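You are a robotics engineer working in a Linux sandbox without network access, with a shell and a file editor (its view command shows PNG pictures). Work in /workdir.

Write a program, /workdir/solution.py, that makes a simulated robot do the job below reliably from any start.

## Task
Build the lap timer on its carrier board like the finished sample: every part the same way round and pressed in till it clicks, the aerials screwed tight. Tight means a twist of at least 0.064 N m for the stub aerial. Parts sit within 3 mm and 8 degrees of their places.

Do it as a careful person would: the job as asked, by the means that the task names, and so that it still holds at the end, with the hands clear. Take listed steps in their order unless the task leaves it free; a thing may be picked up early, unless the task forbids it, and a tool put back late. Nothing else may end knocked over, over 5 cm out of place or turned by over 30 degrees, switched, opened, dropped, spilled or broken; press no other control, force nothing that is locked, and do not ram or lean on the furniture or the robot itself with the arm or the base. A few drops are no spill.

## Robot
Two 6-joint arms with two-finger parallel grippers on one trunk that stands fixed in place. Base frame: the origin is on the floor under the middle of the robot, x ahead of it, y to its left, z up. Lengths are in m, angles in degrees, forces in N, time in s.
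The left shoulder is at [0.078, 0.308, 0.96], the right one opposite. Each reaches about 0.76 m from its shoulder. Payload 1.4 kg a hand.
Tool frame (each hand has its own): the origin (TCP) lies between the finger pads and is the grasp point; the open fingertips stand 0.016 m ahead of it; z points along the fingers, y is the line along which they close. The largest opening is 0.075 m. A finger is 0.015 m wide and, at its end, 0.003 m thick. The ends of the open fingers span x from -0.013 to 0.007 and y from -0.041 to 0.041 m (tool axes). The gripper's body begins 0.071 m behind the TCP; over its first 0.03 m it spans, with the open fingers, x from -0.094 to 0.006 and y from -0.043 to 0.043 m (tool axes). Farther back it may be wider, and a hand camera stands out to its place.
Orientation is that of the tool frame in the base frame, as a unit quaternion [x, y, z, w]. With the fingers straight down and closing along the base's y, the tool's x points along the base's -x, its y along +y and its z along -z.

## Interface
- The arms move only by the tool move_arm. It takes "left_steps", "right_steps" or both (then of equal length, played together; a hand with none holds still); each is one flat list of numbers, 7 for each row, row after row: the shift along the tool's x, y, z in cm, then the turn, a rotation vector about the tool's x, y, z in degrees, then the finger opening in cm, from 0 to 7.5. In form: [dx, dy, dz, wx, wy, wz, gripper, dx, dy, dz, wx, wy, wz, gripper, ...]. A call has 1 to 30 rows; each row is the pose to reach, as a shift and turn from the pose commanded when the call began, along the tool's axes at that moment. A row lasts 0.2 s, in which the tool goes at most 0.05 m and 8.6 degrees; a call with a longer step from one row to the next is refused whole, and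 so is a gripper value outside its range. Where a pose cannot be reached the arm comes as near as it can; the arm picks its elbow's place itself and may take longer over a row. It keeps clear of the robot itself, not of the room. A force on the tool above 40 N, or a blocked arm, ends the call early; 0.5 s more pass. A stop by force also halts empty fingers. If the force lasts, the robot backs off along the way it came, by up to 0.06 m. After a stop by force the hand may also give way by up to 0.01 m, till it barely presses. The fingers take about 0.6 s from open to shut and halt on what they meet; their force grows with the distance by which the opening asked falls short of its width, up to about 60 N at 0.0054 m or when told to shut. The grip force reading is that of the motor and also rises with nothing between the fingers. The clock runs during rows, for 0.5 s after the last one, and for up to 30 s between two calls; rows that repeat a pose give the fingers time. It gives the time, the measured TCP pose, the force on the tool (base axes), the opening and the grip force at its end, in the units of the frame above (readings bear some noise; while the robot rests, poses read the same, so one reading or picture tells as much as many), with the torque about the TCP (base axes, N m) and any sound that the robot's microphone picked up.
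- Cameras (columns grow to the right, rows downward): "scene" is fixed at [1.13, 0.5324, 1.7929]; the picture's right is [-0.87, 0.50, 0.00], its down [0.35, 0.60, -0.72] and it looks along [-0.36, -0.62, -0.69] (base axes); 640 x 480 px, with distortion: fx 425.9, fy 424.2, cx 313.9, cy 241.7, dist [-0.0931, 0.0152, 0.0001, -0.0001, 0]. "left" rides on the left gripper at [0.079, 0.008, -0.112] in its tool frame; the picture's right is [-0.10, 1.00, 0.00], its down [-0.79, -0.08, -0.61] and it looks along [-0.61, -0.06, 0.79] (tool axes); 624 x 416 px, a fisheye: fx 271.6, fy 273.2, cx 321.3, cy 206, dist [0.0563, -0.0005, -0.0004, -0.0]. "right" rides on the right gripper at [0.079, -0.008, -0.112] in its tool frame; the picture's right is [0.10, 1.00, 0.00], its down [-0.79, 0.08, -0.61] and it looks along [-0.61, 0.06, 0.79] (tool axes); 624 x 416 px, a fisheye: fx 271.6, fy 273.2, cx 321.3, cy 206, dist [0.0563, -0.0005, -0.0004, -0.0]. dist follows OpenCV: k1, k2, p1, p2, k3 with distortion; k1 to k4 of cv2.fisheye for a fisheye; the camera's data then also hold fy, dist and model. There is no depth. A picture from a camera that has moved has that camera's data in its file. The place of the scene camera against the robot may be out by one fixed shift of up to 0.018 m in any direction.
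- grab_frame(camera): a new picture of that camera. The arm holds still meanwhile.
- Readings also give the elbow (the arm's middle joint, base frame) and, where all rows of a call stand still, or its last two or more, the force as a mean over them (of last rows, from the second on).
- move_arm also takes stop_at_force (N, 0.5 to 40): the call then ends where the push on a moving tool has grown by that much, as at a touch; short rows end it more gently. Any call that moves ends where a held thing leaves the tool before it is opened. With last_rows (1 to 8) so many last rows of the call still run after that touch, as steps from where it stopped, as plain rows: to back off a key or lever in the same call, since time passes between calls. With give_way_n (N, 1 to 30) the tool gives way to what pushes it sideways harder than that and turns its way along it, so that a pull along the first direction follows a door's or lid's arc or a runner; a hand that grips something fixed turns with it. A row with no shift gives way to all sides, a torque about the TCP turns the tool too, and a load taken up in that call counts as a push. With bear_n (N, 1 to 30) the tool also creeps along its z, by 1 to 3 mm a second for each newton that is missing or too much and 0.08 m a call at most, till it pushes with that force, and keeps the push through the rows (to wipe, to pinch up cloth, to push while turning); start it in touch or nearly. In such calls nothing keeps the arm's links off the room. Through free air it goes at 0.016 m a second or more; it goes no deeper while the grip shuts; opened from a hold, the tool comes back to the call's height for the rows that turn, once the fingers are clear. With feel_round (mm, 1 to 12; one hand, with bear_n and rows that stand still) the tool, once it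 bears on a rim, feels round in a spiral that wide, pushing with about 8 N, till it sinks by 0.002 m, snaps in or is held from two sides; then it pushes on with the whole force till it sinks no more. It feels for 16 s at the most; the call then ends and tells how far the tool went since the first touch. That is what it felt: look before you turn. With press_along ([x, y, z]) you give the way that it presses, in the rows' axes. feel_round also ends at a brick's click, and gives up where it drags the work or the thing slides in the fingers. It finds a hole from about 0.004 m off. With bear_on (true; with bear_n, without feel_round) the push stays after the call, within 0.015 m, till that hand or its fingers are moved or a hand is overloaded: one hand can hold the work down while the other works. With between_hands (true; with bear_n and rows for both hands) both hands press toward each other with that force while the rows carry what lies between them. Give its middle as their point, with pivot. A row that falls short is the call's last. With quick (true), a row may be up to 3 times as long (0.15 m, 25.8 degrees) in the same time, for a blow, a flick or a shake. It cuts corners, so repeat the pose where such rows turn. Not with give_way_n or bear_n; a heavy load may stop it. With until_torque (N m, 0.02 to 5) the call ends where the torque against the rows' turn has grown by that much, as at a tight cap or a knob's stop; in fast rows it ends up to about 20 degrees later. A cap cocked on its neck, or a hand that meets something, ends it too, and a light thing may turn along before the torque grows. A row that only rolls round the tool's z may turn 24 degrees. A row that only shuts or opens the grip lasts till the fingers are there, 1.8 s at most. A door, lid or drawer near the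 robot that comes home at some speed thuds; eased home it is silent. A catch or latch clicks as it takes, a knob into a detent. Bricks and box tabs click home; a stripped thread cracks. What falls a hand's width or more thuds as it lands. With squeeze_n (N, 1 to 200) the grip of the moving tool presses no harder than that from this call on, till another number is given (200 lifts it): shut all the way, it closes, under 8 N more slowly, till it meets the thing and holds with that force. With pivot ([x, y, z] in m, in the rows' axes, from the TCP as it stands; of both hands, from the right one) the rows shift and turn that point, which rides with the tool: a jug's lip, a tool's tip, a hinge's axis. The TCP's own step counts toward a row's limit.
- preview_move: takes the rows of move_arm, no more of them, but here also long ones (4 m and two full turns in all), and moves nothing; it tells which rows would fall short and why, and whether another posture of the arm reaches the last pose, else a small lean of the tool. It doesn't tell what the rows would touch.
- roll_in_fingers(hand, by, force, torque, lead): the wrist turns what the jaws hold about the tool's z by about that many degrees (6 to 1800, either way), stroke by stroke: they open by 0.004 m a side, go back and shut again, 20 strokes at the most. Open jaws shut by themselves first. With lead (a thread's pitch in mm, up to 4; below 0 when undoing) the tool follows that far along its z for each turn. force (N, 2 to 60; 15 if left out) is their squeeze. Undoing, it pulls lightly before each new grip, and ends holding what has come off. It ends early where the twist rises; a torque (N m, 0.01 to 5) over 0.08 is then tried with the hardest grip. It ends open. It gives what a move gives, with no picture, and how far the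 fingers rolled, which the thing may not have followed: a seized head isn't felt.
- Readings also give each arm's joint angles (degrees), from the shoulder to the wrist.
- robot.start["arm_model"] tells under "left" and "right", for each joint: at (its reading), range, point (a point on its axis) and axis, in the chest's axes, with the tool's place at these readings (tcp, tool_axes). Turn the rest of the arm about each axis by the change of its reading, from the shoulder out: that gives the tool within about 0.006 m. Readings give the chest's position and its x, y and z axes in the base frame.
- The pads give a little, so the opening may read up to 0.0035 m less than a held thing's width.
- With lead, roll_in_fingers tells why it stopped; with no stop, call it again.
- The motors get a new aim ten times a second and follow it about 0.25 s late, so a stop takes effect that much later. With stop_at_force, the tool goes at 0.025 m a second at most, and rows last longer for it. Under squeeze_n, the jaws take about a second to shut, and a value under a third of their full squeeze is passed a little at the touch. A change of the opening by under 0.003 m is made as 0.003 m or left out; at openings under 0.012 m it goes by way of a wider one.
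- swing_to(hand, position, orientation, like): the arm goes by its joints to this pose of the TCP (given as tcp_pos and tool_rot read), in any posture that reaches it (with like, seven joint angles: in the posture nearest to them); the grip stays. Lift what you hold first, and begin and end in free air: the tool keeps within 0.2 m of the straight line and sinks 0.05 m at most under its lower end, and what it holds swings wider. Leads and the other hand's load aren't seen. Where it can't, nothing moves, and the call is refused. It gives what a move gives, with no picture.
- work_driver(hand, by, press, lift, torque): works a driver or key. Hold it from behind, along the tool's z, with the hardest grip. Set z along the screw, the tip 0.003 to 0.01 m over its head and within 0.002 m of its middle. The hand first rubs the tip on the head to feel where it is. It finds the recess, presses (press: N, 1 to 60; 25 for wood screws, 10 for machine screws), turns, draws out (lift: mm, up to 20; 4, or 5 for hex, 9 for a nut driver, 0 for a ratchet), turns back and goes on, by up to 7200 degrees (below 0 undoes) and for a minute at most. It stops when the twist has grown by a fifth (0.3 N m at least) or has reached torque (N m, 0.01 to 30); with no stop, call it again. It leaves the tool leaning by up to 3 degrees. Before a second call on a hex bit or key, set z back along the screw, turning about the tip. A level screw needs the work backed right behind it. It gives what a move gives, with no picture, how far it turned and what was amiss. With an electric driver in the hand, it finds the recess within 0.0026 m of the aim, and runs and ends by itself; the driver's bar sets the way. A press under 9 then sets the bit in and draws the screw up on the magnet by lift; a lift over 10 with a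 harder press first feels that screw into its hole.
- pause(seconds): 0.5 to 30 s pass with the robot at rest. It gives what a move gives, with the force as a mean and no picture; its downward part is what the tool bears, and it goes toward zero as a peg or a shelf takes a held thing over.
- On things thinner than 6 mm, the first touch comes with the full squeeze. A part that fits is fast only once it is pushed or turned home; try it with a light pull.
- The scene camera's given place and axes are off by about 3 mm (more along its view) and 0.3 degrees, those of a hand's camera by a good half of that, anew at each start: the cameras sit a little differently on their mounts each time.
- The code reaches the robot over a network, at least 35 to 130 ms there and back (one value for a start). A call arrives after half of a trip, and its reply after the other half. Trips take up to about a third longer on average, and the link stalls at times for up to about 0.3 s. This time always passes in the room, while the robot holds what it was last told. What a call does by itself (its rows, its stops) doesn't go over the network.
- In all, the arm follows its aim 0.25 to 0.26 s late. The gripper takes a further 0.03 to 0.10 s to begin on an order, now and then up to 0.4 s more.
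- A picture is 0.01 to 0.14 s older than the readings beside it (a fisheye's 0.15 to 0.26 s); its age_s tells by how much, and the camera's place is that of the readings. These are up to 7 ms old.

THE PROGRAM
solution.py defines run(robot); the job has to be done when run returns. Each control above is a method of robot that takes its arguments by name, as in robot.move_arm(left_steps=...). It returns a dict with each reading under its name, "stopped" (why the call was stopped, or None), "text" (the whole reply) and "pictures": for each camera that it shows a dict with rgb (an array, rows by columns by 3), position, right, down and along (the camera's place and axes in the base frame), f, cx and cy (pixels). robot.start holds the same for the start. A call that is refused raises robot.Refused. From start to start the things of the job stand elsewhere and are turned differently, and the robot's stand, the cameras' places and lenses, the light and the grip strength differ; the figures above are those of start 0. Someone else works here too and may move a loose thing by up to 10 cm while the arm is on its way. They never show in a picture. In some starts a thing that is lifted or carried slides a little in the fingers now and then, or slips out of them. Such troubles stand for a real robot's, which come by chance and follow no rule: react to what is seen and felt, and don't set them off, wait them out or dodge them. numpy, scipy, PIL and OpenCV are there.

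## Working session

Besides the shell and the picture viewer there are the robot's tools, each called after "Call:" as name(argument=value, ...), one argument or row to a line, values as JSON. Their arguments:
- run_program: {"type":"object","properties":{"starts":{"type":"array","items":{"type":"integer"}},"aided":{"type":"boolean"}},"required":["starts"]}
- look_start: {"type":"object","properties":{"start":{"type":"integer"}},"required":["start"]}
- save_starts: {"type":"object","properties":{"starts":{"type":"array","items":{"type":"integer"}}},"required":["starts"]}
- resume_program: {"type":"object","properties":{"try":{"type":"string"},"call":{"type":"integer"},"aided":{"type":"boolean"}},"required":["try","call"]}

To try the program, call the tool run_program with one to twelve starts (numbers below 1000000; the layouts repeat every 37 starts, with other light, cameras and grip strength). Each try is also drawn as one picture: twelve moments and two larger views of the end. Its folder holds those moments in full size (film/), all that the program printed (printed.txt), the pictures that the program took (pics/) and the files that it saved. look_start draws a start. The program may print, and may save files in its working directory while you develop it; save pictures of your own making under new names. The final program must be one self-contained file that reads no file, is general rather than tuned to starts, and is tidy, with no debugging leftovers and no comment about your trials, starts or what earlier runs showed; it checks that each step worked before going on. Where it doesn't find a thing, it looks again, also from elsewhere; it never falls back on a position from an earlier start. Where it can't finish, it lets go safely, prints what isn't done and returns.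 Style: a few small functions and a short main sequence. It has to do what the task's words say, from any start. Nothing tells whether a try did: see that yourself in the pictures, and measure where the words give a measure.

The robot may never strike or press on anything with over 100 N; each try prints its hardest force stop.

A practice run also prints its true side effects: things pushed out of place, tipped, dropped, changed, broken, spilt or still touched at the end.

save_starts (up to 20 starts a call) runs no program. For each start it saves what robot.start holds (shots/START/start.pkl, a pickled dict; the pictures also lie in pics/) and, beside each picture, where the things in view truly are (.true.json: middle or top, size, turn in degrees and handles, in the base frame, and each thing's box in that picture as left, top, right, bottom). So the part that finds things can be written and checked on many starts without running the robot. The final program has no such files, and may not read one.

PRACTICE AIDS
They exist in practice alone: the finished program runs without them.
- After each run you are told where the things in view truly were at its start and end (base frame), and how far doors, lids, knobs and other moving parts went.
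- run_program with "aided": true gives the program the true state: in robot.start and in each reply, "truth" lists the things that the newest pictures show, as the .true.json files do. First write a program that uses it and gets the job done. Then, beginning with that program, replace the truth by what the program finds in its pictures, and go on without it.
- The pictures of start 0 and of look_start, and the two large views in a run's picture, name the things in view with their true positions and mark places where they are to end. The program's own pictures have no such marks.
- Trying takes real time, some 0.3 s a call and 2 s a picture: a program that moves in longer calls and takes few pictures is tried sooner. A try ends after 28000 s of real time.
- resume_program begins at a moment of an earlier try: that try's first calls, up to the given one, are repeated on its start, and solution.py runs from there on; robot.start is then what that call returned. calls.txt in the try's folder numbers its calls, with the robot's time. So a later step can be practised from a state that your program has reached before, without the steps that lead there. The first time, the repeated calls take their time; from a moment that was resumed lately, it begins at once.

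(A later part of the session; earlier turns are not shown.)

```bash
cd /workdir; cat src/a_geometry.py src/b_models.py
```

```text
"""Builds the lap timer on its carrier board.

Lengths are in mm and angles in degrees. Poses are 4 x 4 matrices in the carrier's frame:
x away from the robot, y to its left, z up from the top of the carrier's circuit board.
"""
from contextlib import suppress
from dataclasses import dataclass
from functools import cache, cached_property
from itertools import zip_longest

import cv2
import numpy as np
from scipy.ndimage import map_coordinates, maximum_filter1d
from scipy.optimize import least_squares
from scipy.spatial import ConvexHull
from scipy.spatial.transform import Rotation

cv2.setNumThreads(1)
inv, norm, F32 = np.linalg.inv, np.linalg.norm, np.float32
UP = np.array([0, 0, 1.0])


class Trouble(Exception):
    """A step did not work."""


class Missing(Trouble):
    """A part is nowhere to be seen."""


# ---------------------------------------------------------------- poses and convex solids

def at(x=0.0, y=0.0, z=0.0):
    """A shift. Arrays give a stack of poses."""
    shift = np.stack(np.broadcast_arrays(x, y, z), -1)
    pose = np.tile(np.eye(4), shift.shape[:-1] + (1, 1))
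    pose[..., :3, 3] = shift
    return pose


def turn(axis, angle):
    """A turn about 'x', 'y' or 'z'. Arrays give a stack of poses."""
    a, b = {'x': (1, 2), 'y': (2, 0), 'z': (0, 1)}[axis]
    angle = np.radians(angle)
    pose = np.tile(np.eye(4), np.shape(angle) + (1, 1))
    pose[..., a, a] = pose[..., b, b] = np.cos(angle)
    pose[..., b, a] = np.sin(angle)
    pose[..., a, b] = -np.sin(angle)
    return pose


def frame(axes, origin):
    pose = at(*origin)
    pose[:3, :3] = axes
    return pose


def step(change):
    """The pose of a shift and a rotation vector."""
    return frame(Rotation.from_rotvec(change[3:], degrees=True).as_matrix(), change[:3])


def gap(a, b):
    """The shift and rotation vector that lead from pose a to pose b, in the axes of a."""
    d = inv(a) @ b
    return np.concatenate([d[..., :3, 3], Rotation.from_matrix(d[..., :3, :3]).as_rotvec(degrees=True)], -1)


def spread(*deviations, pose=np.eye(4)):
    """The inverse covariance of a body's steps, from the deviations along the axes of a pose on the body."""
    flow = gap(pose, np.array([step(d) for d in np.eye(6) * 1e-3]) @ pose).T * 1e3 / np.c_[list(deviations)]
    return flow.T @ flow


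def put(pose, points):
    return np.asarray(points) @ pose[:3, :3].T + pose[:3, 3]


def origin(pose):
    return pose[..., :3, 3]


def facing(eye, point):
    """The pose at a point whose z runs along the line of sight and whose x is level."""
    along = point - origin(eye)
    across = np.cross(along, [.01, 0, 1])
    axes = np.stack([across, np.cross(along, across), along], 1)
    return frame(axes / norm(axes, axis=0), point)


@dataclass(eq=False)
class Solid:
    """The points p with normals @ p <= offsets; each face has a colour."""
    normals: np.ndarray
    offsets: np.ndarray
    corners: np.ndarray
    colours: np.ndarray


def moved(pose, solids):
    turned = [s.normals @ pose[:3, :3].T for s in solids]
    return [Solid(n, s.offsets + n @ origin(pose), put(pose, s.corners), s.colours) for s, n in zip(solids, turned)]


def prism(outline, low, high, side, top=None, bottom=None):
    edges = np.roll(outline, -1, 0) - outline
    out = edges[:, ::-1] * [1, -1] / norm(edges, axis=1, keepdims=True)
    normals = np.r_[[[0, 0, 1], [0, 0, -1]], np.pad(out, ((0, 0), (0, 1)))]
    offsets = np.r_[high, -low, (out * outline).sum(1)]
    if np.abs(edges).max() > 30:  # long edges bulge in a fisheye picture
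        outline = np.concatenate([outline + edges * share for share in np.arange(0, 1, .1)])
    corners = np.concatenate([np.c_[outline, np.full(len(outline), z)] for z in (low, high)])
    return Solid(normals, offsets, corners, np.array([top or side, bottom or side] + [side] * len(out), F32))


def box(x, y, length, width, *rest, **colours):
    return prism(np.array([[1, 1], [-1, 1], [-1, -1], [1, -1]]) * [length / 2, width / 2] + [x, y], *rest, **colours)


def rod(x, y, diameter, *rest, sides=16, **colours):
    angles = (np.arange(sides) + .5) * 2 * np.pi / sides
    return prism(np.c_[np.cos(angles), np.sin(angles)] * diameter / 2 + [x, y], *rest, **colours)


def hull(points, colour):
    planes = np.unique(ConvexHull(points).equations.round(5), axis=0)
    return Solid(planes[:, :3], -planes[:, 3], np.array(points), np.array([colour] * len(planes), F32))


def corners(solids):
    return np.concatenate([s.corners for s in solids])


# ---------------------------------------------------------------- the carrier, the bench, the parts, the hand

BLACK, DARK, GREY, SILVER, WHITE = (28, 28, 30), (38, 36, 38), (120, 120, 120), (180, 180, 182), (195, 195, 196)
RED, GREEN, GOLD, BOARD = (190, 48, 42), (70, 180, 86), (165, 130, 52), (42, 92, 60)
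ORANGE, YELLOW, BRICK, MAROON = (204, 106, 55), (182, 150, 38), (135, 38, 30), (95, 16, 14)
PURPLE, NAVY, BLUE, STEEL = (88, 52, 135), (28, 52, 115), (66, 132, 175), (138, 136, 142)
WOOD, PINK, PLANK, SLATE = (183, 155, 106), (197, 140, 158), (173, 149, 116), (130, 130, 132)
CARRIER_HEIGHT = 771.6
BENCH = -11.6
ROWS = (-81, -27, 27, 81)


def socket(x, y, length, width, low=0.0):
    walls = [box(x + s * (length - 1.5) / 2, y, 1.5, width, low, low + 6.8, GREY, WHITE) for s in (1, -1)]
    walls += [box(x, y + s * (width - 1.5) / 2, length - 3, 1.5, low, low + 6.8, GREY, WHITE) for s in (1, -1)]
    for wall in walls:
        wall.colours[wall.normals[:, :2] @ (wall.corners.mean(0)[:2] - [x, y]) < -.5] = 74
    return walls + [box(x, y, length - 1.5, width - 1.5, low, low + .3, (45, 45, 45))]


def legend(x, y, length, width, colour=(115, 150, 132)):
    return [box(x, y, length, width, 0, .05, colour)]


def bay(x, y, length, width, spacing, far, near):
    """The two sockets of a module and the print round them."""
    solids = socket(x + spacing, y, 8.05, far + 3.6) + socket(x - spacing, y, 8.05, near + 3.6)
    for s in (1, -1):
        solids += legend(x + s * (length + 3) / 2, y, .6, width + 3, WHITE)
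        solids += legend(x, y + s * (width + 3) / 2, length + 3, .6, WHITE)
    return solids + legend(x, y, 4.5, min(width - 3, 29))


def carrier():
    solids = [box(0, 0, 140.6, 219.6, -2, 0, BOARD), box(0, 0, 146.3, 225.6, BENCH, -2, (68, 70, 84))]
    for y in ROWS:
        solids += bay(30, y, 28, 24, 10, 18, 11)
        solids += [rod(58, y, 11, 0, 5.9, GOLD, sides=6), rod(58, y, 5.5, 0, 10.8, GOLD, sides=10)]
    solids += bay(-32, 4, 48, 22, 19, 16, 10) + bay(-10, -44, 26, 40, 9, 26, 14) + bay(-10, -93, 24, 20, 8, 15, 9)
    solids += socket(58, 54, 12.6, 14.6) + socket(58, -54, 13.6, 13.6)
    for y, colour in ((-32, RED), (-61, GREEN)):
        solids += [box(-50, y, 11.8, 11.8, 0, 4.8, colour), rod(-50, y, 3.9, 0, 8.5, DARK, sides=8)]
    solids += [box(-50, -93, 12.8, 12.8, 0, 6.7, (100, 98, 108)), rod(-50, -93, 6, 0, 16, GREY, sides=10)]
    for x in (-14, -50):
        solids += [box(x, 68, 19, 72, 0, 1.8, DARK), box(x, 33.6, 19, 3.2, 0, 13.8, DARK, RED),
                   box(x, 102.4, 19, 3.2, 0, 13.8, DARK),
                   box(x, 53.2, 2.3, 9.6, 0, 1.9, RED), box(x, 53.2, 9.6, 2.3, 0, 1.9, RED)]
        solids += [box(x + a, 68 + b, 2.7, 7.6, 0, 10.8, DARK) for a in (10.9, -10.9) for b in (23.7, -23.7)]
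    solids += [rod(x, y, 6, 0, 1.5, GREY, sides=8) for x in (66, -66) for y in (105.5, -105.5)]
    for words in ((45, 54, 4, 15), (45, -54, 3.5, 19), (-62, -32, 5, 18), (-62, -61, 4.5, 19), (-64, -91, 5, 19),
                  (-66, 67, 4.5, 52)):
        solids += legend(*words)
    return solids


def module(length, width, spacing, far, near, colour, strip):
    """A module's two headers, its board and its white strip, which marks the +x end."""
    x, along, across = strip
    return [box(spacing, 0, 4.5, far, 0, 6.4, BLACK), box(-spacing, 0, 4.5, near, 0, 6.4, BLACK),
            box(0, 0, length, width, 6.4, 8, colour), box(x, 0, along, across, 6.4, 8.2, WHITE)]


@dataclass(eq=False)
class Kind:
    """A sort of part. Its origin is the middle of its underside; a cell's is its minus end."""
    name: str
    solids: list
    seats: list       # its poses on the finished board
    size: tuple
    symmetry: int     # how many turns about z look and fit alike
    holds: tuple      # heights at which it may be gripped
    floor: float      # how low the fingertips may reach on it when it goes in
    rim: float        # how far over its seat it rests when it misses
    lean: tuple       # how far it is tipped along x and y to hook an edge into its socket; below 0 if it has the hole
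    round: bool = True
    guises: tuple = ()  # what else it may look like

    @cached_property
    def bulk(self):
        """Points all through it, about its middle."""
        points = (np.indices((11, 11, 11)).reshape(3, -1).T - 5) / 11 * self.size
        inside = [((points + [0, 0, self.size[2] / 2]) @ s.normals.T <= s.offsets).all(1) for s in self.solids]
        return points[np.any(inside, 0)]


def key_cap(name, colour, y):
    """Between the fingers a cap lies in shade, and its glossy top turns dark or grey."""
    side, tops = np.multiply(colour, .75), (np.multiply(colour, .3), np.multiply(colour, .25) + 80)
    return Kind(name, [rod(0, 0, 15, 0, 11, colour), rod(0, 0, 4.4, -.1, 5, BLACK)], [at(-50, y, 4.8)], (15, 15, 11),
                24, (7,), -1, 3.7, (-5, -5), guises=[[rod(0, 0, 15, 0, 11, tuple(side), tuple(top))] for top in tops])


LOGGER_SOCKETS = socket(8, 0, 8.05, 17.7, 8.1) + socket(-8, 0, 8.05, 11.7, 8.1)
FINS = [box(-3, y * 3.53, 17.2, 1.15, 8, 16, MAROON, BRICK) for y in range(-2, 3)]
RECEIVER = Kind('video receiver', module(28, 24, 10, 18, 11, BLACK, (11.66, 3.3, 20))
                + [box(-2.05, 0, 21.3, 22.1, 8, 15, SILVER), box(4.4, 0, 5, 17, 8, 15.1, ORANGE)],
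                [at(30, y) for y in ROWS], (28, 24, 15), 1, (7.2,), .8, 6.8, (8, 4), False)
PROCESSOR = Kind('processor', module(48, 22, 19, 16, 10, BOARD, (19, 4.15, 16.4)) + LOGGER_SOCKETS
                 + [box(-20.1, 0, 6.8, 8.3, 8, 10.8, STEEL), box(.4, 0, 8.7, 8.7, 8, 9, BLACK)],
                 [at(-32, 4)], (48, 22, 14.9), 1, (7.2,), .8, 6.8, (7, 4), False)
LOGGER = Kind('logger', module(24, 22, 8, 15, 9, PURPLE, (9.3, 3.3, 18.7))
              + [box(-2.16, 0, 16.5, 20.8, 8, 13, STEEL), box(-2, 0, 11, 13.1, 8, 13.1, PURPLE)],
              [at(-32, 4, 8.1)], (24, 22, 13), 1, (7.2,), .8, 6.8, (8, 4), False)
SCREENS = [module(26, 40, 9, 26, 14, NAVY, (10.6, 3.1, 28.5)) + [box(-2.3, 0, 20, 38.9, 8, 14, BLACK, glass)]
           for glass in (BLACK, (82, 78, 88))]  # seen at a flat angle, the glass turns grey
DISPLAY = Kind('display', SCREENS[0], [at(-10, -44)], (26, 40, 14), 1, (7.2,), .8, 6.8, (8, 4), False, SCREENS[1:])
POWER = Kind('power module', module(24, 20, 8, 15, 9, BRICK, (9.1, 3.3, 16.6)) + FINS + [box(-3, 0, 17.2, 14, 8, 10, MAROON)],
             [at(-10, -93)], (24, 20, 16), 1, (7.2,), .8, 6.8, (8, 4), False)
BUZZER = Kind('buzzer', [box(0, 0, 10.2, 10.2, 0, 5.9, BLACK), rod(0, 0, 16, 5.9, 17, DARK), rod(0, 0, 3.3, 7, 17.1, GREY)],
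              [at(58, -54)], (16, 16, 17), 4, (14,), 8.5, 6.8, (6, 6))
FUSE = Kind('fuse', [box(0, 0, 9, 11, 0, 6.8, DARK), box(0, 0, 12, 14, 6.8, 20, YELLOW),
                     box(0, 0, 7.3, 9.6, 19, 20.1, WHITE)],
            [at(58, 54)], (12, 14, 20), 2, (15.5,), 8.5, 6.8, (6, 6), False)
CELL = Kind('cell', [rod(0, 0, 18, 0, 53.9, BLUE), rod(0, 0, 18.1, 53.9, 64.2, RED), rod(0, 0, 7, 60, 65.5, SILVER)],
            [at(x, 100.5, 10.8) @ turn('x', 90) for x in (-14, -50)], (18, 18, 65), 24, (32.5,), -1, 12, (0, 4))
AERIAL = Kind('stub aerial', [rod(0, 0, 11.4, 0, 8.15, GOLD), rod(0, 0, 5.5, -.1, 5, BLACK),
                              rod(0, 0, 13, 8.15, 47.6, DARK), rod(0, 0, 7.5, 40, 50, DARK)],
              [at(58, y, 5.9) for y in ROWS], (13, 13, 50), 24, (27, 40), 10, 4.9, (-4, -4))
STOP_CAP, START_CAP = (key_cap(*cap) for cap in (('red key cap', RED, -32), ('green key cap', GREEN, -61)))
KNOB = Kind('menu knob', [rod(0, 0, 20, 0, 16, (165, 152, 140), (152, 150, 154)), rod(0, 0, 6.5, -.1, 5, BLACK)],
            [at(-50, -93, 8)], (20, 20, 16), 24, (9,), -1, 8, (-5, -5),
            guises=[[rod(0, 0, 18.6, 15, 16, (grey, grey, grey + 6))] for grey in (40, 110, 180)])  # it mirrors
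KINDS = (FUSE, BUZZER, AERIAL, RECEIVER, POWER, DISPLAY, PROCESSOR, LOGGER, CELL, KNOB, START_CAP, STOP_CAP)


def kit_tray():
    solids = [box(-38, 234, 203, 168, 0, 10, PLANK)] + [rod(42, y, 5, 0, 16, SILVER) for y in (168, 212, 256, 300)]
    for x in (-16, -68):
        solids += [box(x, 234, 18.5, 64, 0, 12, PLANK)]
        solids += [box(x + a, 234 + b, 2.6, 8, 0, 21, PLANK) for a in (10.7, -10.7) for b in (24, -24)]
    return moved(at(z=BENCH), solids)


CARRIER = carrier()
TABLE = box(20.5, -176, 400, 1050, -32, BENCH, (90, 60, 45), WOOD)
LEDGE = box(20.5, 449, 400, 200, -50, -32, SLATE)  # the lower table at the bench's left end
MAT = [box(-77.5, -290, 128, 280, BENCH, BENCH + 6, PINK)]
TRAY = kit_tray()
SAMPLE = moved(at(97.4, -300.2, -1.5), CARRIER + [s for k in KINDS for seat in k.seats for s in moved(seat, k.solids)])
SIGN = [rod(168, -143, 72, BENCH, 2, DARK), box(170, -143, 30, 110, BENCH, 130, DARK)]
SCALE, DRONE = box(183, 261, 172, 152, BENCH, 6, DARK), box(200, -520, 190, 170, BENCH, 90, DARK)
BIN = box(60, 450, 394, 146, -32, -2, DARK)
FIXTURES = SAMPLE + SIGN + [SCALE, DRONE, BIN]

# Cross-sections of a finger from tip to root: tool z, front x, back x, thickness.
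FINGER = np.array([(16, 5, -6, 3), (-13, 6.6, -30.7, 7), (-38, 7, -55, 17), (-48, 7, -95, 23), (-71, 7, -95, 24)])


def finger_rings(opening, side):
    return np.array([[(x, side * (opening / 2 + y), z) for x, y in ((front, .4), (front, t), (back, t), (back, .5))]
                     for z, front, back, t in FINGER])


def hand_solids(opening):
    rings = [finger_rings(opening, side) for side in (1, -1)]
    pieces = [hull(np.r_[r[i], r[i + 1]], DARK) for i in range(len(FINGER) - 1) for r in rings]
    return pieces + [box(-44, 0, 100, 86, -101, -69, DARK)]
```

```bash
cd /workdir; cat src/c_vision.py
```

```text
# ---------------------------------------------------------------- drawing solids and fitting them to pictures

SIDE_LIGHT = (.72, .66, .6)


def blur(image, sigma):
    return cv2.GaussianBlur(image, (0, 0), sigma)


def grow(image, pixels):
    return cv2.dilate(image, cv2.getStructuringElement(cv2.MORPH_ELLIPSE, (2 * pixels + 1,) * 2))


def tones(rgb):
    """Brightness and two colour differences, all logarithmic."""
    return np.log(np.asarray(rgb, F32) + 15) @ np.array([[.33, .9, .45], [.34, -.9, .45], [.33, 0, -.9]], F32)


def mean4(samples):
    return (samples[:, :, 0] + samples[:, :, 1] + samples[:, :, 2] + samples[:, :, 3]) * F32(.25)


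class Lens:
    """A hand's fisheye, with four sample rays through each pixel."""

    def __init__(self, picture):
        self.focal = np.array([picture['f'], picture['fy']])
        self.centre = np.array([picture['cx'], picture['cy']])
        self.dist = picture['dist']
        self.size = np.array(picture['rgb'].shape[1::-1])
        pixels = np.stack(np.meshgrid(*map(np.arange, self.size)), -1)
        samples = pixels[:, :, None] + np.array([[-1, -3], [3, -1], [1, 3], [-3, 1]]) / 8
        self.rays = np.ascontiguousarray(np.moveaxis(self.ray(samples), -1, 0), F32)
        self.lit = norm((pixels - self.centre) / self.focal, axis=-1) < 1.15

    def bend(self, angle):
        return angle * np.polyval([*self.dist[3::-1], 1], angle ** 2)

    def pixel(self, points):
        off = np.hypot(points[..., 0], points[..., 1]) + 1e-9
        return points[..., :2] * (self.bend(np.arctan2(off, points[..., 2])) / off)[..., None] * self.focal + self.centre

    def ray(self, pixels):
        flat = (pixels - self.centre) / self.focal
        off = norm(flat, axis=-1, keepdims=True) + 1e-12
        angles = np.linspace(0, 1.6, 3000)
        angle = np.interp(off, self.bend(angles), angles)
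        return np.concatenate([flat / off * np.sin(angle), np.cos(angle)], -1)

    def window(self, points, pad):
        pixels = self.pixel(points)
        low = np.clip(pixels.min(0) - pad, 0, self.size - 8).astype(int)
        high = np.clip(pixels.max(0) + pad, low + 8, self.size).astype(int)
        return np.s_[low[1]:high[1], low[0]:high[0]]


class Drawing:
    """Bodies, each (solids, pose in the camera's frame), as a lens sees them within a window."""

    def __init__(self, lens, bodies, window):
        self.rays = lens.rays[(slice(None), *window)]
        self.face = np.zeros(self.rays.shape[1:], np.int32)
        self.nearness = np.zeros(self.rays.shape[1:], F32)
        faces, count = [np.array([[-1, *WOOD, 0, 0, 0]])], 1
        for body, (solids, pose) in enumerate(bodies):
            eye = origin(inv(pose))
            pixels = lens.pixel(put(pose, corners(solids))) - [window[1].start, window[0].start]
            firsts = np.cumsum([0] + [len(s.corners) for s in solids[:-1]])
            lows = np.maximum(np.minimum.reduceat(pixels, firsts) - 1, 0).astype(int)
            highs = np.minimum(np.maximum.reduceat(pixels, firsts) + 2.5, self.face.shape[1::-1]).astype(int)
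            for solid, (left, top), (right, bottom) in zip(solids, lows, highs):
                if right > left and bottom > top:
                    self.cast(solid.normals @ pose[:3, :3].T, solid.offsets - solid.normals @ eye,
                              np.s_[top:bottom, left:right], count)
                count += len(solid.offsets)
            colours = np.concatenate([s.colours for s in solids])
            faces.append(np.c_[np.full(len(colours), body), colours, np.concatenate([s.normals for s in solids])])
        faces = np.concatenate(faces)
        self.body, self.colours, self.normals = faces[:, 0], faces[:, 1:4].astype(F32), faces[:, 4:]

    def cast(self, normals, distances, part, first):
        front = np.flatnonzero(distances < 0)
        if len(front):
            cuts = (normals / distances[:, None]).astype(F32) @ self.rays[(slice(None), *part)].reshape(3, -1)
            entry, nearness = cuts[front].min(0), self.nearness[part]
            hit = (entry > cuts[distances >= 0].max(0)) & (entry > nearness.ravel())
            nearness[hit.reshape(nearness.shape)] = entry[hit]
            self.face[part][hit.reshape(nearness.shape)] = first + front[cuts[front][:, hit].argmin(0)]

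    def paint(self, image, usable, sigma, palette):
        """The drawing in the colours that suit the picture: one for each sort of face, shaded on large ones."""
        sorts = np.unique(np.c_[self.body, self.colours, np.round(self.normals * 1.4)], axis=0, return_inverse=True)[1]
        sort = sorts.ravel()[self.face]
        if palette is None:
            palette = np.zeros((sorts.max() + 1, 3), F32)
            palette[sorts.ravel()] = self.colours
            inside, outside = usable & (sort.min(2) > 0), usable & (sort.max(2) == 0)
            if inside.any():
                palette *= np.clip(image[inside].mean(0) / mean4(palette[sort])[inside].mean(0), .6, 1.8).mean()
            if outside.any():
                palette[0] = np.median(image[outside], 0)
        seen = sort[usable].ravel()
        counts = np.bincount(seen, minlength=len(palette))
        covers = [blur(mean4((sort == k).astype(F32)), sigma) for k in sorted({0, *np.flatnonzero(counts > 12000)})]

        def painted():
            drawn = blur(mean4(palette[sort]), sigma)
            rest = image - drawn
            for cover in covers:
                pure = cover ** 4 * usable
                drawn += (cover / (blur(pure, 5 * sigma) + .01))[..., None] * blur(rest * pure[..., None], 5 * sigma)
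            return drawn

        rest = np.clip(image - painted(), -50, 50)[usable]
        sums = np.stack([np.bincount(seen, np.repeat(rest[:, c], 4), len(palette)) for c in range(3)], 1)
        palette = palette + (sums / (counts[:, None] + 20)).astype(F32)
        return painted(), palette


@dataclass
class View:
    """A hand camera's picture with the camera's pose, the jaws' opening and the joints' readings."""
    rgb: np.ndarray
    lens: Lens
    camera: np.ndarray
    mount: np.ndarray
    opening: float
    joints: np.ndarray
    information: np.ndarray = None  # what the carrier tells of the camera's pose, where it shows

    def __post_init__(self):
        self.hand = hand_solids(self.opening)
        self.clear = self.beside(self.hand)
        self.beyond_tips = self.beside(self.hand[4:])

    def beside(self, solids):
        """The pixels that these pieces of the hand leave free."""
        hidden = np.zeros(self.rgb.shape[:2], np.uint8)
        for solid in solids:
            outline = self.lens.pixel(put(inv(self.mount), solid.corners)).round().astype(np.int32)
            cv2.fillConvexPoly(hidden, cv2.convexHull(outline), 1)
        hidden[int(self.lens.pixel(put(inv(self.mount), [6, 0, -66]))[1]):] = 1
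        return (grow(hidden, 3) == 0) & self.lens.lit

    @property
    def tool(self):
        return self.camera @ inv(self.mount)

    def pixel(self, points):
        return self.lens.pixel(put(inv(self.camera), points))

    def shows(self, solids):
        columns, rows = self.pixel(corners(solids)).T
        return map_coordinates(np.uint8(self.clear), [rows, columns], order=0).mean() > .85


def edge_equations(view, bodies, sigma, palette, usable):
    """Normal equations for the step of the first body that brings its drawn edges onto the picture's."""
    solids, pose = bodies[0]
    window = view.lens.window(put(pose, corners(solids)), 8)
    drawing, usable = Drawing(view.lens, bodies, window), usable[window]
    image = blur(view.rgb[window].astype(F32), np.sqrt(sigma ** 2 - .45))
    drawn, palette = drawing.paint(image, usable, sigma, palette)
    body = drawing.body[drawing.face]
    own, other = (cv2.dilate(np.where(mine, drawing.nearness, 0).max(2), None, iterations=int(sigma + more))
                  for mine, more in ((body == 0, .6), (body > 0, 1.2)))
    slope = np.stack([cv2.Sobel(drawn, -1, a, 1 - a, scale=1 / 8) for a in (1, 0)], -1)
    edge = usable & (own > other * .985) & ((slope ** 2).sum((2, 3)) > 9)
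    if edge.sum() < 20:
        return np.zeros((6, 6)), np.zeros(6), palette, 0.0
    points = put(inv(pose), drawing.rays[:, edge].mean(2).T / own[edge][:, None])
    pixels = view.lens.pixel(put(pose, points))
    flow = np.stack([view.lens.pixel(put(pose @ step(d), points)) - pixels for d in np.eye(6) * 1e-3], -1) * 1e3
    rest = image - drawn
    trust = 1 / (1 + blur((rest ** 2).sum(2), 1.5)[edge] / 500)
    weight = trust / (60 * sigma)
    rows = (slope[edge] @ flow * weight[:, None, None]).reshape(-1, 6)
    return rows.T @ rows, -rows.T @ (rest[edge] * weight[:, None]).ravel(), palette, float((trust ** 2).mean())


def align(view, solids, pose, guess, prior, others=(), sigmas=(2, 2, 1.3, 1.3, .9, .9, .9)):
    """Refines a body's pose. The prior is the guess's inverse covariance, in the body's axes.

    Gives the pose, the information that the picture adds and how well the edges agree (0 to 1).
    """
    eye, palette = inv(view.camera), None
    others = [(view.hand[:4], inv(view.mount))] + [(s, eye @ p) for s, p in others]
    for sigma in sigmas:
        matrix, pull, palette, agreement = edge_equations(view, [(solids, eye @ pose), *others], sigma, palette,
                                                          view.beyond_tips)
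        pose = pose @ step(np.linalg.solve(matrix + prior, pull + prior @ gap(pose, guess)))
    return pose, matrix, agreement


def match_patches(view, solids, reach, size):
    """Corrects the camera's pose roughly by seeking patches of the drawn solids. Gives how many agree."""
    lens, pose = view.lens, inv(view.camera)
    window = lens.window(put(pose, corners(solids)), 4)
    drawing = Drawing(lens, [(solids, pose)], window)
    drawn = blur(mean4(drawing.colours[drawing.face]), 1.2)
    image = cv2.copyMakeBorder(blur(view.rgb.astype(F32), 1), *[reach] * 4, cv2.BORDER_REPLICATE)
    drawn, image = drawn - blur(drawn, 5), (image - blur(image, 5))[window[0].start:, window[1].start:]
    points, pixels = [], []
    for y in range(0, drawn.shape[0] - size + 1, size // 2):
        for x in range(0, drawn.shape[1] - size + 1, size // 2):
            patch, middle = np.s_[y:y + size, x:x + size], (y + size // 2, x + size // 2)
            if drawing.face[middle].min() and view.clear[window][patch].mean() > .85 and drawn[patch].std() > 8:
                field_of_search = image[y:y + size + 2 * reach, x:x + size + 2 * reach]
                _, best, _, place = cv2.minMaxLoc(cv2.matchTemplate(field_of_search, drawn[patch], cv2.TM_CCOEFF_NORMED))
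                pixel = np.array([window[1].start + middle[1], window[0].start + middle[0]])
                if best > .45:
                    points.append(put(view.camera, lens.ray(pixel) / drawing.nearness[middle].mean()))
                    pixels.append(pixel + place - reach)
    if len(points) < 5:
        return 0

    def misses(change):
        return lens.pixel(put(pose @ step(change), points)) - pixels

    change = np.zeros(6)
    for scale in (reach / 4, 1.5):
        change = least_squares(lambda c: np.r_[misses(c).ravel(), c * np.repeat([.07, .3], 3)], change,
                               loss='cauchy', f_scale=scale).x
    view.camera = inv(pose @ step(change))
    return int((norm(misses(change), axis=1) < 2.5).sum())


def register(view, solids, others=(), reaches=(16,), doubt=3.0):
    """Fixes the camera's pose by the carrier in its picture. Gives the fit's information, or None."""
    before = view.camera
    agreeing = min(match_patches(view, solids, reach, 24 + reach // 3) for reach in reaches)
    start, view.camera = before @ inv(view.camera), before
    if agreeing < 10:
        return None
    prior = spread(*[doubt] * 3, *[doubt / 4] * 3, pose=before)
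    pose, information, _ = align(view, solids, start, np.eye(4), prior, others, (1.5, 1.1, .9, .9))
    view.camera = inv(pose) @ before
    return information


def likeness(view, solids, pose, scenery, reach=0):
    """How well the drawn body correlates with the picture where it fits best, and the pose that puts it there."""
    eye = inv(view.camera)
    window = view.lens.window(put(eye @ pose, corners(solids)), 4)
    bodies = [(solids, eye @ pose), (view.hand[:4], inv(view.mount))] + [(s, eye @ p) for s, p in scenery]
    drawing = Drawing(view.lens, bodies, window)
    upward = np.where(drawing.body == 0, drawing.normals @ pose[2, :3], drawing.normals[:, 2]).clip(0, 1)[:, None]
    drawn = tones(blur(mean4((drawing.colours * (SIDE_LIGHT + upward * np.subtract(1, SIDE_LIGHT)))[drawing.face]), 1))
    own = grow(np.uint8((drawing.body[drawing.face] == 0).any(2)), 3).astype(F32) * view.clear[window]
    wider = tuple(slice(part.start, part.stop + 2 * reach) for part in window)
    seen, usable = (cv2.copyMakeBorder(image, *[reach] * 4, cv2.BORDER_CONSTANT)[wider]
                    for image in (tones(blur(view.rgb.astype(F32), .6)), view.clear.astype(F32)))

    def total(image, template):
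        return cv2.matchTemplate(usable * image, own * template, cv2.TM_CCORR).astype(float)

    count, products, powers = total(1, 1) + 1e-3, 0, np.zeros((2, 1, 1))
    for a, b in zip(np.moveaxis(seen - seen.mean((0, 1)), -1, 0), np.moveaxis(drawn - drawn.mean((0, 1)), -1, 0)):
        sums = total(a, 1), total(1, b)
        products = products + total(a, b) - sums[0] * sums[1] / count
        powers = powers + np.array([total(a * a, 1), total(1, b * b)]) - np.square(sums) / count
    scores = products / np.sqrt(np.abs(powers.prod(0)) + 1) * np.minimum(count / (.7 * own.sum() + 1), 1)
    row, column = np.unravel_index(scores.argmax(), scores.shape)
    middle = put(eye @ pose, corners(solids).mean(0))
    shift = view.lens.ray(view.lens.pixel(middle) + [column - reach, row - reach]) * norm(middle) - middle
    return scores.max(), at(*view.camera[:3, :3] @ shift) @ pose


def finger_offset(view, mount):
    """Where the TCP is in the camera's frame, from the edges of the open fingers."""
    grey, eye = blur(view.rgb.astype(F32).mean(2), .7), inv(mount)
    z, across, rows = np.arange(14, -37, -2.), np.arange(-9, 9.01, .1), []
    front, back, thick = (np.interp(-z, -FINGER[:, 0], column) for column in FINGER.T[1:])
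    for side in (1, -1):
        outer = np.c_[front, side * (view.opening / 2 + thick), z]
        inner = np.c_[back, np.full(len(z), side * (view.opening / 2 + .5)), z][:11]
        for edge, way in ((put(eye, outer), side), (put(eye, inner), -side)):
            pixels = view.lens.pixel(edge)
            normal = np.gradient(pixels, axis=0)[:, ::-1] * [1, -1]
            normal *= np.sign(normal[:, :1]) * way / norm(normal, axis=1, keepdims=True)
            lines = pixels[:, None] + normal[:, None] * across[:, None]
            shade = map_coordinates(grey, [lines[..., 1], lines[..., 0]])
            rise = (shade[:, 10:] - shade[:, :-10]) / (shade[:, :-10] + 20)
            rise *= np.minimum.accumulate(shade, 1)[:, :-10] < 70
            flow = [((view.lens.pixel(edge + d) - pixels) * normal).sum(1) * 10 for d in np.eye(3) * .1]
            rows.append(np.stack([across[5:-5][rise.argmax(1)], *flow], 1) * np.clip(rise.max(1) / .4, 0, 1)[:, None])
    rows = np.concatenate(rows)
    fit = least_squares(lambda x: np.r_[rows[:, 1:] @ x - rows[:, 0], x * .15], np.zeros(3), loss='cauchy', f_scale=.4)
    return origin(eye) + fit.x
```

```bash
cd /workdir; export OMP_NUM_THREADS=1 OPENBLAS_NUM_THREADS=1; python sm.py 033 | cut -c1-220 | head -120; cat dev/hooks.py | head -120; cat dev/full.py
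```

```text
== 033_start631
  42@91 fuse T15 >st T-35 >55 h !
  87@209 buzze T14 >15 h x !!
  122@296 aeria T-0 >st T55 >-35 h h h >st >st [204 cannot go in as it is ] T10 >10 h S
  309@692 aeria T20 >st T-30 >60 h S
  433@961 aeria T-6 >st T50 >-40 h S
  557@1220 aeria T0 >st T-25 >65 h S
  688@1484 recei T-0 >0 h !
  714@1546 recei T0 >st T10 >10 h !
  756@1652 recei T-0 >st T10 >10 h !
  798@1747 recei T15 >st T20 >20 h !
  840@1841 power T-6 >st T5 >5 h x h x h !!
  913@1996 displ T-0 >0 h !
  938@2045 proce T-31 >st <950 reach> <953 reach> <958 reach> <961 reach> <964 reach> <967 reach> <970 reach> <976 reach> <979 reach> REFU <982 reach> REFU <986 reach> <989 reach> <992 reach> [995 is not where it was] SE
  1070@2298 cell T5 <1077 limit> (held) [1084 does not come up] T36 >35 h !
  1104@2371 cell T-17 >-14 h !
  1124@2409 green T-0 >0 h !
  1150@2461 red T0 >0 h !
  1176@2508 knob T25 >25 h !
  1202@2557 proce SEAR T-0 >0 h !
  1246@2668 logge T-0 >0 h !
  END 1272 calls 2717s wall 6883 cpu 623
== 033_start632
  42@98 fuse T-30 >st T-10 >-10 h !
  88@225 buzze T35 >35 h !
  115@281 aeria T-40 >50 h S
  227@519 aeria T-5 >st T-40 >50 h S
  349@789 aeria T-7 >st T-40 >50 h h S
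  490@1077 aeria T0 >st T-40 >50 h S
  613@1342 recei T4 >st T20 >20 h !
  657@1447 recei T-0 >st T20 >20 h !
  699@1551 recei T30 >30 h !
  725@1623 recei T-0 >st T10 >10 h x h !
  783@1758 power T0 >st T15 >15 h !
  827@1859 displ T-0 >st T11 >10 h h !
  884@1983 proce T35 >35 h !
  910@2035 logge T35 >35 h !
  935@2083 cell T-1 >0 h !
  956@2132 cell T-0 >0 h !
  977@2175 green T5 >5 h !
  1002@2220 red T-0 >0 h !
  1027@2265 knob T5 >5 h !
  END 1053 calls 2318s wall 6157 cpu 485
== 033_start637
  42@100 fuse T-35 >55 h !
  69@189 buzze T34 >35 h !!
  95@272 aeria T5 >st T-40 >50 h S
  249@576 aeria T5 >st T-40 >50 h S
  420@914 aeria T-5 >st T-35 >55 h S
  561@1195 aeria T45 [571 did not get down to th] DRAG [581 lay badly and was drag] T15 >st T-40 >50 h S
  721@1581 recei T30 >30 h !
  747@1648 recei T0 >st T35 >35 CARR h h !
  803@1812 recei T11 >25 h !
  829@1876 recei T-26 >st T30 >30 h !
  872@1967 power T-1 >st T15 >15 h !
  916@2055 displ SEAR [952 is not where it was] T30 >st T21 >20 h !
  994@2380 proce [998 is not where it was] T14 >st T25 >25 h !
  1040@2506 logge T20 >20 h !
  1066@2560 cell BLOC [1073 is not where it was] T4 >5 h !
  1093@2657 cell T15 >15 h !
  1113@2697 green T26 >30 h !
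  1138@2744 red T30 >30 h !
  1163@2788 knob T20 >20 h !
  END 1191 calls 2849s wall 7685 cpu 961
== 033_start639
  42@97 fuse T9 >st T-40 >50 h !
  86@230 buzze T40 >40 h !
  112@307 aeria T20 >st T-30 >60 h S
  282@628 aeria T-25 >65 h h h h >st [354 did not go onto its st] T-30 >60 h S
  537@1119 aeria T-5 >st T-35 >55 h h S
  721@1461 aeria T30 >st T-30 >60 h h S
  909@1829 recei T44 >45 h x h !
  952@1927 recei T49 >50 h !
  977@1983 recei T45 >45 h !
  1002@2032 recei T46 >45 h !
  1028@2098 power T25 >25 h !
  1054@2149 displ T29 >30 h !
  1079@2196 proce T35 >35 h !
  1104@2250 logge T35 >35 h !!
  1130@2301 cell T29 >29 h !
  1151@2349 cell T10 [1160 did not get down to th] [1164 is not where it was] T5 (held) [1177 does not come up] [1181 is not where it was] T10 >10 h !
  1201@2452 green SEAR [1238 loose green key cap wa]
  1238@2554 red BLOC DRAG [1249 knob does not lie as i] T35 [1258 did not get down to th] [1262 key cap is not where i] T40 >40 h !
  1287@2666 knob T-10 >-10 h !
  1314@2724 green SEAR [1329 key cap is not where i] SEAR [1368 loose green key cap wa]
  1368@2850 green SEAR [1406 loose green key cap wa]
  END 1407 calls 2935s wall 7384 cpu 661
== 033_start642
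  42@98 fuse T-0 >st T-40 >50 h !
  85@221 buzze T25 >25 h !
  110@271 aeria T-4 >st T-40 >50 h S
  252@560 aeria T0 >st T-40 >50 h S
  394@849 aeria T-0 >st T-40 >50 h S
  522@1101 aeria SEAR T30 >st T-40 >50 h h S
  674@1463 recei T20 >20 h !
  700@1519 recei T25 >25 h !
  725@1571 recei T20 >20 h !
  750@1618 recei T35 >35 h x h x h h !
  818@1770 power T1 >st T5 >5 h !
  860@1858 displ T15 >15 h x h !
  900@1942 proce T-0 >st T10 >10 h !
  942@2022 logge T-0 >st T10 >10 h !
  984@2099 cell T-17 >-14 h !
  1006@2150 cell T1 >st T5 CARR >5 h !
  1043@2223 green T0 >0 h !
  1069@2273 red T25 >25 h !
  1095@2325 knob T30 >30 h !
  END 1121 calls 2375s wall 6639 cpu 530
== 033_start643
  42@97 fuse T14 >st T-35 >55 h !
  87@229 buzze T55 >55 h x h h x h x (held) x [180 cannot be reached wher] [182 cannot be reached wher] CARR CARR [186 is not where it was] DRAG [195 did not get down to th] CARR [197 cannot be reached wher] [199 cannot 
  224@894 aeria CARR T-29 [235 did not get down to th] CARR T-30 [244 did not get down to th] T15 >st T-25 >65 h S
  493@1394 aeria T-30 [503 did not get down to th] CARR DRAG [513 lay badly and was drag] T40 >st T-30 >60 h (held) h h h (held) >st [601 did not go onto its st] T-30 >60 h S
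  832@2058 aeria BLOC [837 cannot be reached wher] BLOC DRAG [854 did not get down to th] BLOC [862 is not where it was] BLOC DRAG [876 lay badly and was drag] T45 >st T-30 CARR >60 h (held) h S
  1104@2686 aeria BLOC T15 >st T29 >st CARR T-30 >60 h h S
  1351@3117 recei BLOC T51 [1367 did not get down to th] T20 >st T50 >50 h x h <1426 limit> x (held) CARR x <1451 thud> [1455 is not where it was] <1457 thud> T-0 >st T55 >55 h h x h h >st [1546 has shifted in the fin]
  END 1547 calls 3593s wall 9016 cpu 1450
== 033_start645
  42@98 fuse DRAG [54 lay badly and was drag] DRAG [64 lay badly and was drag] [68 is not where it was] SEAR [111 loose fuse was found]
  111@536 buzze T20 >st T45 >45 h x h x h x h x >st [217 did not go into its so] T45 >45 h x !!
import pickle,time,sys,traceback,copy
np.set_printoptions(precision=1,suppress=True,linewidth=200,legacy='1.25')
LOG=dict(views=[],states={},fits=[]);T0=time.time()
class Proxy:
    def __init__(s,r): s.r=r;s.start=r.start;s.Refused=r.Refused;s.n=0;s.last=r.start;s.truth=None
    def __getattr__(s,k):
        f=getattr(s.r,k)
        def g(**kw):
            s.n+=1
            try: r=f(**kw)
            except s.Refused as e: say('   REFUSED',k,str(e)[:200]);raise
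            if 'time' in r: s.last=r
            if r.get('truth'): s.truth=r['truth']
            ex={a:b for a,b in r.items() if ('out of reach' in a or a in('stopped','heard')) and b}
            if ex: say('   <%s>'%k,str(ex)[:260])
            return r
        return g
PX=[None];BENCHES=[None]
TR=open('trace.txt','w')
def say(*a): print('[%d %.0f %.0f/%.0f]'%(PX[0].n,PX[0].last['time'],time.time()-T0,time.process_time()),*a,flush=True,file=TR)
def wrap(cls,name,after=None,before=None):
    f=getattr(cls,name) if cls else globals()[name]
    def g(*a,**k):
        c=before(*a,**k) if before else None
        r=f(*a,**k)
        if after: after(r,c,*a,**k)
        return r
    setattr(cls,name,g) if cls else globals().__setitem__(name,g)
def hd(h): return 'p%.0f y%.0f l%.0f'%(np.degrees(np.arcsin(-h[2,0])),np.degrees(np.arctan2(-h[0,1],h[1,1])),np.degrees(np.arcsin(h[2,1])))
def pd(p): return '%s %s yaw %.0f tilt %.0f q%.2f'%(p.kind.name,p.middle,np.degrees(np.arctan2(*(p.pose[1::-1,0] if abs(p.pose[2,2])>.7 else p.pose[1::-1,2]))),np.degrees(np.arccos(np.clip(p.pose[2,2],-1,1))),p.quality)
def wgap(a,b): return np.r_[origin(b)-origin(a),Rotation.from_matrix(b[:3,:3]@a[:3,:3].T).as_rotvec(degrees=True)]
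def snap_parts(P): return [(KINDS.index(p.kind),p.pose,p.quality,p.turned) for p in P]
def pose_of(new,old):
    a,b=new[0].corners,old[0].corners;R=Rotation.align_vectors(a-a.mean(0),b-b.mean(0))[0].as_matrix();return frame(R,a.mean(0)-R@b.mean(0))
def light(d):
    v=d.pop('view',None)
    if v: d.update(camera=v.camera,mount=v.mount,opening=v.opening,joints=v.joints,information=v.information)
    return d
def _look(v,c,s):
    if len(LOG['views'])>8: light(LOG['views'][-8])
    b=BENCHES[0];LOG['views'].append(dict(n=PX[0].n,arm=s.name,view=v,cam0=v.camera,truth=PX[0].truth,base=s.rig.base,carrier=b.carrier,loose=snap_parts(b.loose),fitted=snap_parts(b.fitted),tray=pose_of(b.tray,TRAY),mat=pose_of(b.mat,MAT)))
wrap(Arm,'look',_look)
def _locate(r,c,s,view,part,guess,prior,*a,**k):
    LOG['fits'].append(dict(view=len(LOG['views'])-1,kind=KINDS.index(part.kind),start=c,guess=guess,prior=prior,pose=r[1],match=r[0]))
    say('   locate v%d m%.2f'%(len(LOG['views'])-1,r[0]),'moved',wgap(c,r[1]),'reg',None if view.information is None else wgap(LOG['views'][-1]['cam0']@inv(view.mount),view.tool))
wrap(Bench,'locate',_locate,lambda s,view,part,*a,**k:part.pose)
wrap(Bench,'scan',lambda r,c,s,v,centre,radius:say(' scan v%d'%(len(LOG['views'])-1),centre,[pd(p) for p in s.loose if p not in c] if radius<100 else [p.kind.name[:9] for p in s.loose if p not in c]),lambda s,*a:list(s.loose))
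wrap(Hold,'take',lambda r,c,s:say('  taken w%.1f'%s.arm.width,'slip',gap(s.planned,s.grasp.pose)),lambda s:say(' take',pd(s.part),s.arm.name,hd(s.part.pose@s.grasp.pose),'cost %.1f'%s.grasp.cost))
wrap(Planner,'best_seat',lambda r,c,s,arm,g,w:say('  goal SEAT',None if r is None else (hd(s.seat@r@g),'slack %.0f'%arm.slack(s.seat@r@g))))
wrap(Planner,'best_stage',lambda r,c,s,arm,g,w:say('  goal stage',None if r is None else (origin(r),hd(r@g),'slack %.0f'%arm.slack(r@g))))
wrap(Hold,'comes_free',lambda r,c,s:say('   FREE',r,'%.1f'%(s.arm.pose[2,3]-c)),lambda s:s.arm.pose[2,3])
wrap(Hold,'abandon',None,lambda s,p:say('  ABANDON w%.1f'%s.arm.width,origin(s.arm.pose)))
wrap(Hold,'find',lambda r,c,s,v:LOG.__setitem__('last',r))
wrap(Bench,'search',None,lambda s,k,a:say(' SEARCH',k.name,a))
wrap(None,'in_the_way',lambda r,c,*a:r and say(' BLOCKER',pd(r),a[-1]))
def print(*a,file=None,**k):
    import builtins
    if file: return builtins.print(*a,file=file,**k)
    e=sys.exc_info()[1]
    say('TROUBLE' if e else 'RESULT',*a,'' if e is None or isinstance(e,Trouble) else 'Error '+traceback.format_exc()[-900:])
    if not e: builtins.print(*a)
    elif not isinstance(e,(Trouble,PX[0].Refused)):
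        LOG['bugs']=LOG.get('bugs',0)+1
        if LOG['bugs']>2: raise e
def truth_near(b,p):
    T=[t for t in PX[0].truth or [] if t['name']==NAMES[KINDS.index(p.kind)]]
    t=min(T,key=lambda t:norm(put(b.rig.base,np.multiply(t['centre'],1e3))-p.middle),default=None)
    return t and (put(b.rig.base,np.multiply(t['centre'],1e3)),t['yaw'],t['tilt'])
NAMES=['yellow fuse','round buzzer','stub aerial','video receiver module','red power module','blue display module','green processor module','purple logger module','round cell','menu knob','green key cap','red key cap']
def off(h,pose,seat): return gap(h.bench.carrier@at(*origin(seat)),pose@inv(seat)@at(*origin(seat)))
def felt(f): return off(f.hold,inv(f.hold.drift)@f.arm.pose@inv(f.hold.grasp.pose),f.seat)
def _sight(r,c,s,resting=None,**k):
    seat=min(s.kind.seats,key=lambda t:norm(origin(t)-origin(s.part.pose)));m,raw=LOG['last']
    if norm(origin(seat)-origin(s.part.pose))<35 and 'spin_trust' not in k:
        seat=min((seat@turn('z',a*360/s.kind.symmetry) for a in range(s.kind.symmetry)),key=lambda t:norm(off(s,s.part.pose,t)[3:]))
        say('   AT' if resting is None else '   ON',off(s,s.part.pose,seat),'raw',off(s,raw,seat),'slip',gap(s.planned,s.grasp.pose),'m%.2f'%m,'' if resting is None else 'want z%.1f'%off(s,resting,seat)[2])
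    if s.kind is BUZZER: say('   SPIN',pd(s.part),truth_near(s.bench,s.part))
wrap(Hold,'sight',_sight)
wrap(Fitting,'hook',lambda r,c,s,w,lean,aim:say('   HOOKED',w.sum(0)[:2],aim[:2],felt(s),'lean %.0f'%norm(lean),'elbow %.0f'%s.arm.joints[2]))
wrap(Fitting,'press',lambda r,c,s,*a:say('   PUSH',a[0],r,felt(s)))
wrap(Fastening,'screw',lambda r,c,s,a:say('   SCREWED',r,a,'%.0f'%s.hold.part.turned,truth_near(s.hold.bench,s.hold.part)))
wrap(Fitting,'stroke',lambda r,c,s,a,f,**k:say('   STROKE',a,f,'%.0f'%s.hold.part.turned,'w%.1f'%s.arm.width,'stud',put(s.hold.drift@s.hold.bench.carrier,s.centre)-s.centre,'hand',c,truth_near(s.hold.bench,s.hold.part)),lambda s,*a,**k:wgap(s.hand(),s.arm.pose) if isinstance(s,Fastening) else 0)
wrap(Planner,'best_swing',lambda r,c,s:say('  FASTEN',r[0].name,hd(s.seat@r[1].pose),origin(r[1].pose),r[2],'slack %.0f'%r[0].slack(s.seat@r[1].pose)))
wrap(Fastening,'sight_carrier',lambda r,c,s:r or say('   NO CARRIER'))
wrap(Fastening,'review',lambda r,c,s:say('  REVIEW',s.hold.part in s.hold.bench.fitted))
wrap(Fitting,'sits',lambda r,c,s,p:say('   SITS',r,s.offset(p)))
wrap(Arm,'lower',lambda r,c,s,p,h,t=False:say('   lower',h,int(t),r,'lag',(s.lag*10)))
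wrap(Bench,'look',lambda r,c,s,*a:say('   CARRIER',gap(np.eye(4),s.carrier)) if c is not s.carrier else 0,lambda s,*a:s.carrier)
ARMKEYS=('errors','tcp_sightings','opening','load','aim','lag','stopped','lens')
def save_state(b,**extra):
    LOG['states'][PX[0].n]=copy.deepcopy(dict(base=b.rig.base,arms=[{k:(vars(a)[k] if k!='lens' else dict(f=a.lens.focal[0],fy=a.lens.focal[1],cx=a.lens.centre[0],cy=a.lens.centre[1],dist=a.lens.dist)) for k in ARMKEYS} for a in b.rig.arms],sightings=[b.rig.sightings[a] for a in b.rig.arms],carrier=b.carrier,failures=b.failures,missed=snap_parts(b.missed),loose=snap_parts(b.loose),fitted=snap_parts(b.fitted),tray=pose_of(b.tray,TRAY),mat=pose_of(b.mat,MAT),extra=extra,time=PX[0].last['time']))
def restore(robot,folder,n):
    d=pickle.load(open(f'/workdir/runs/{folder}/log.pkl','rb'))['states'][n]
    rig=Rig.__new__(Rig);rig.robot=robot;rig.time=0;rig.heard='';rig.base=d['base'];arms=[]
    for (name,side),x in zip((('right',-1),('left',1)),d['arms']):
        a=Arm.__new__(Arm);vars(a).update(x,rig=rig,name=name,side=side);a.lens=Lens(dict(x['lens'],rgb=np.zeros((416,624,3))));a.joints=a.aim;a.width=a.opening;a.heard='';arms.append(a)
        if name+'_tcp_pos' in robot.start: a.note(robot.start)
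    rig.arms=tuple(arms);rig.sightings=dict(zip(arms,d['sightings']));b=BENCHES[0]=Bench(rig)
    b.loose,b.fitted=([Part(KINDS[k],*p) for k,*p in d[w]] for w in('loose','fitted'));b.tray,b.mat=(moved(d[k] if d[k].ndim>1 else at(*d[k]),S) for k,S in(('tray',TRAY),('mat',MAT)));b.carrier=d['carrier'];b.failures=d['failures'];b.missed=[Part(KINDS[k],*p) for k,*p in d['missed']];b.update();robot.n=n;b.extra=d.get('extra',{})
    return b
def find_state(robot):
    import glob
    for f in sorted(glob.glob('/workdir/runs/0[2-9]*/calls.txt'))[::-1]:
        for l in open(f):
            w=l.split()
            if len(w)>2 and w[0].isdigit() and abs(float(w[1])-robot.start['time'])<.06:
                try:
                    b=restore(robot,f.split('/')[-2],int(w[0]))
                    if max(np.abs(a.aim-a.joints).max() for a in b.rig.arms)<4: say('RESUMED',f,w[0]);return b,f.split('/')[-2],int(w[0])
                except (KeyError,FileNotFoundError): pass
def dump(b):
    V=[light(d) for d in LOG['views']]
    save_state(b);rig=b.rig
    pickle.dump(dict(LOG,views=V,base=rig.base,lens={a.name:dict(f=a.lens.focal[0],fy=a.lens.focal[1],cx=a.lens.centre[0],cy=a.lens.centre[1],dist=a.lens.dist) for a in rig.arms},errors={a.name:a.errors for a in rig.arms},tcp={a.name:a.tcp_sightings for a in rig.arms},sightings={a.name:rig.sightings[a] for a in rig.arms}),open('log.pkl','wb'))
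wrap(None,'install',None,lambda b,k,seat,a:say('INSTALL',k.name,origin(seat)))
wrap(None,'advance',None,lambda b,*a:save_state(b))
wrap(Bench,'__init__',lambda r,c,s,rig:BENCHES.__setitem__(0,s))
def begin(robot):
    b=Bench(Rig(robot))
    for arm in b.rig.arms: b.rig.calibrate(arm);b.survey(arm)
PATIENCE=3500
```

```bash
cd /workdir; ls; ls -la --time-style=full-iso tries 2>/dev/null | tail -30; cat sm.py; cat seg.sh
```

```text
__pycache__
a1.py
a10.py
a11.py
a12.py
a13.py
a14.py
a15.py
a16.py
a17.py
a18.py
a19.py
a2.py
a20.py
a21.py
a22.py
a23.py
a24.py
a25.py
a26.py
a27.py
a3.py
a4.py
a5.py
a6.py
a7.py
a8.py
a9.py
b1.py
b2.py
b3.py
b4.py
ba.py
bmodel.py
boards.json
build.py
buz.pkl
c1.py
cams.pkl
common_dev.py
core.py
dev
dl.py
dv.py
e1.py
ed.py
ev.pkl
ev.py
ev2.pkl
ev2.py
ev_base.log
ev_base.pkl
ev_new.log
ev_new.pkl
f1.out
f3.out
fake.py
fits.pkl
free029.log
k1.py
k2.py
k3.py
k4.py
l1.py
l2.py
lag.npy
lib.py
mont.py
old
p.out
p.py
p1.py
p2.py
p3.py
pics
pl.py
pm0.py
pv.py
r1.py
runs
seg.sh
sh.py
shots
sm.py
sm.sh
solution.py
src
st.py
st2.py
st3.py
st4.py
start0
survey.pkl
t1.py
t2.py
t3.py
t4.py
t5.py
tr.sh
trace.txt
tru.py
v
vis.py
z1.py
z2.py
z3.py
z4.py
z5.py
z6.py
"""sm.py RUN [start]: one line per seat"""
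import sys,re,glob
for f in sorted(glob.glob(f'runs/{int(sys.argv[1]):03d}_start{sys.argv[2] if len(sys.argv)>2 else "*"}/trace.txt'),key=lambda f:int(f.split('start')[1].split('/')[0])):
    print('==',f.split('/')[1],end='');out=[];t0=None
    for l in open(f):
        m=re.match(r'\[(\d+) (\d+) (\d+)/(\d+)\] +(.*)',l)
        if not m: continue
        n,t,w,c,r=m.groups()
        if r.startswith('INSTALL'): out.append([f'{n}@{t} '+r[8:].split('[')[0].split()[-1 if 'module' not in r and 'cap' not in r else 0][:5]])
        elif r.startswith('END'): out.append([f'END {n} calls {t}s wall {w} cpu {c}'])
        elif not out: continue
        elif r.startswith('take '): out[-1].append('T'+re.search(r' p(-?\d+)',r).group(1))
        elif r.startswith('goal stage'): out[-1].append('>st')
        elif r.startswith('goal SEAT'): out[-1].append('>'+(re.search(r"p(-?\d+)",r).group(1) if 'None' not in r else 'None'))
        elif r.startswith('HOOKED'): out[-1].append('h')
        elif r.startswith('PUSH'): w=r.split();out[-1].append(('!' if w[1]=='21' else '!!') if w[2]=='True' else '' if w[1]=='21' else 'x')
        elif r.startswith('SCREWED'): out[-1].append('S' if 'True' in r[:14] else 'S?')
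        elif r.startswith('FREE False'): out[-1].append('(held)')
        elif r.startswith('TROUBLE'): out[-1].append(f'[{n} '+re.sub(r'^TROUBLE (the )?(stub aerial|video receiver|power module|\w+) ','',r).strip()[:22]+']')
        elif r.startswith(('SEARCH','BLOCKER','CARRIER','REFUSED','DRAG')): out[-1].append(r[:4])
        elif r.startswith('<'):
            if 'left the' in r or 'thud' in r or 'limit' in r or 'reach' in r or 'crack' in r: out[-1].append(f'<{n} '+' '.join(k for k in('left the','thud','limit','reach','crack') if k in r)+'>')
    print("\n  "+'\n  '.join(' '.join(x for x in o if x) for o in out if len(o)>1 or 'END' in o[0]))
#!/bin/bash
# seg.sh start from to [exclude] [width]
awk -v a=$2 -v b=$3 '{n=substr($1,2)+0; if($1 ~ /^\[[0-9]+$/ && n>=a && n<=b) print}' runs/${RUN:-030}_start$1/trace.txt | grep -vE "locate|${4:-zzzz}" | sed -E 's/^\[([0-9]+) [0-9]+ [0-9\/]+\] +/\1 /; s/ +/ /g; s/\[ /[/g; s/; the commanded pose is now the measured one//; s/hand out of reach, approached as far as the arm can/OOR/; s/\(1 is at the shoulder\)//; s/array//; s/ (the readings are from after the stop)//; s/the force on the tool passed its limit/LIMIT/' | cut -c1-${5:-200}
```

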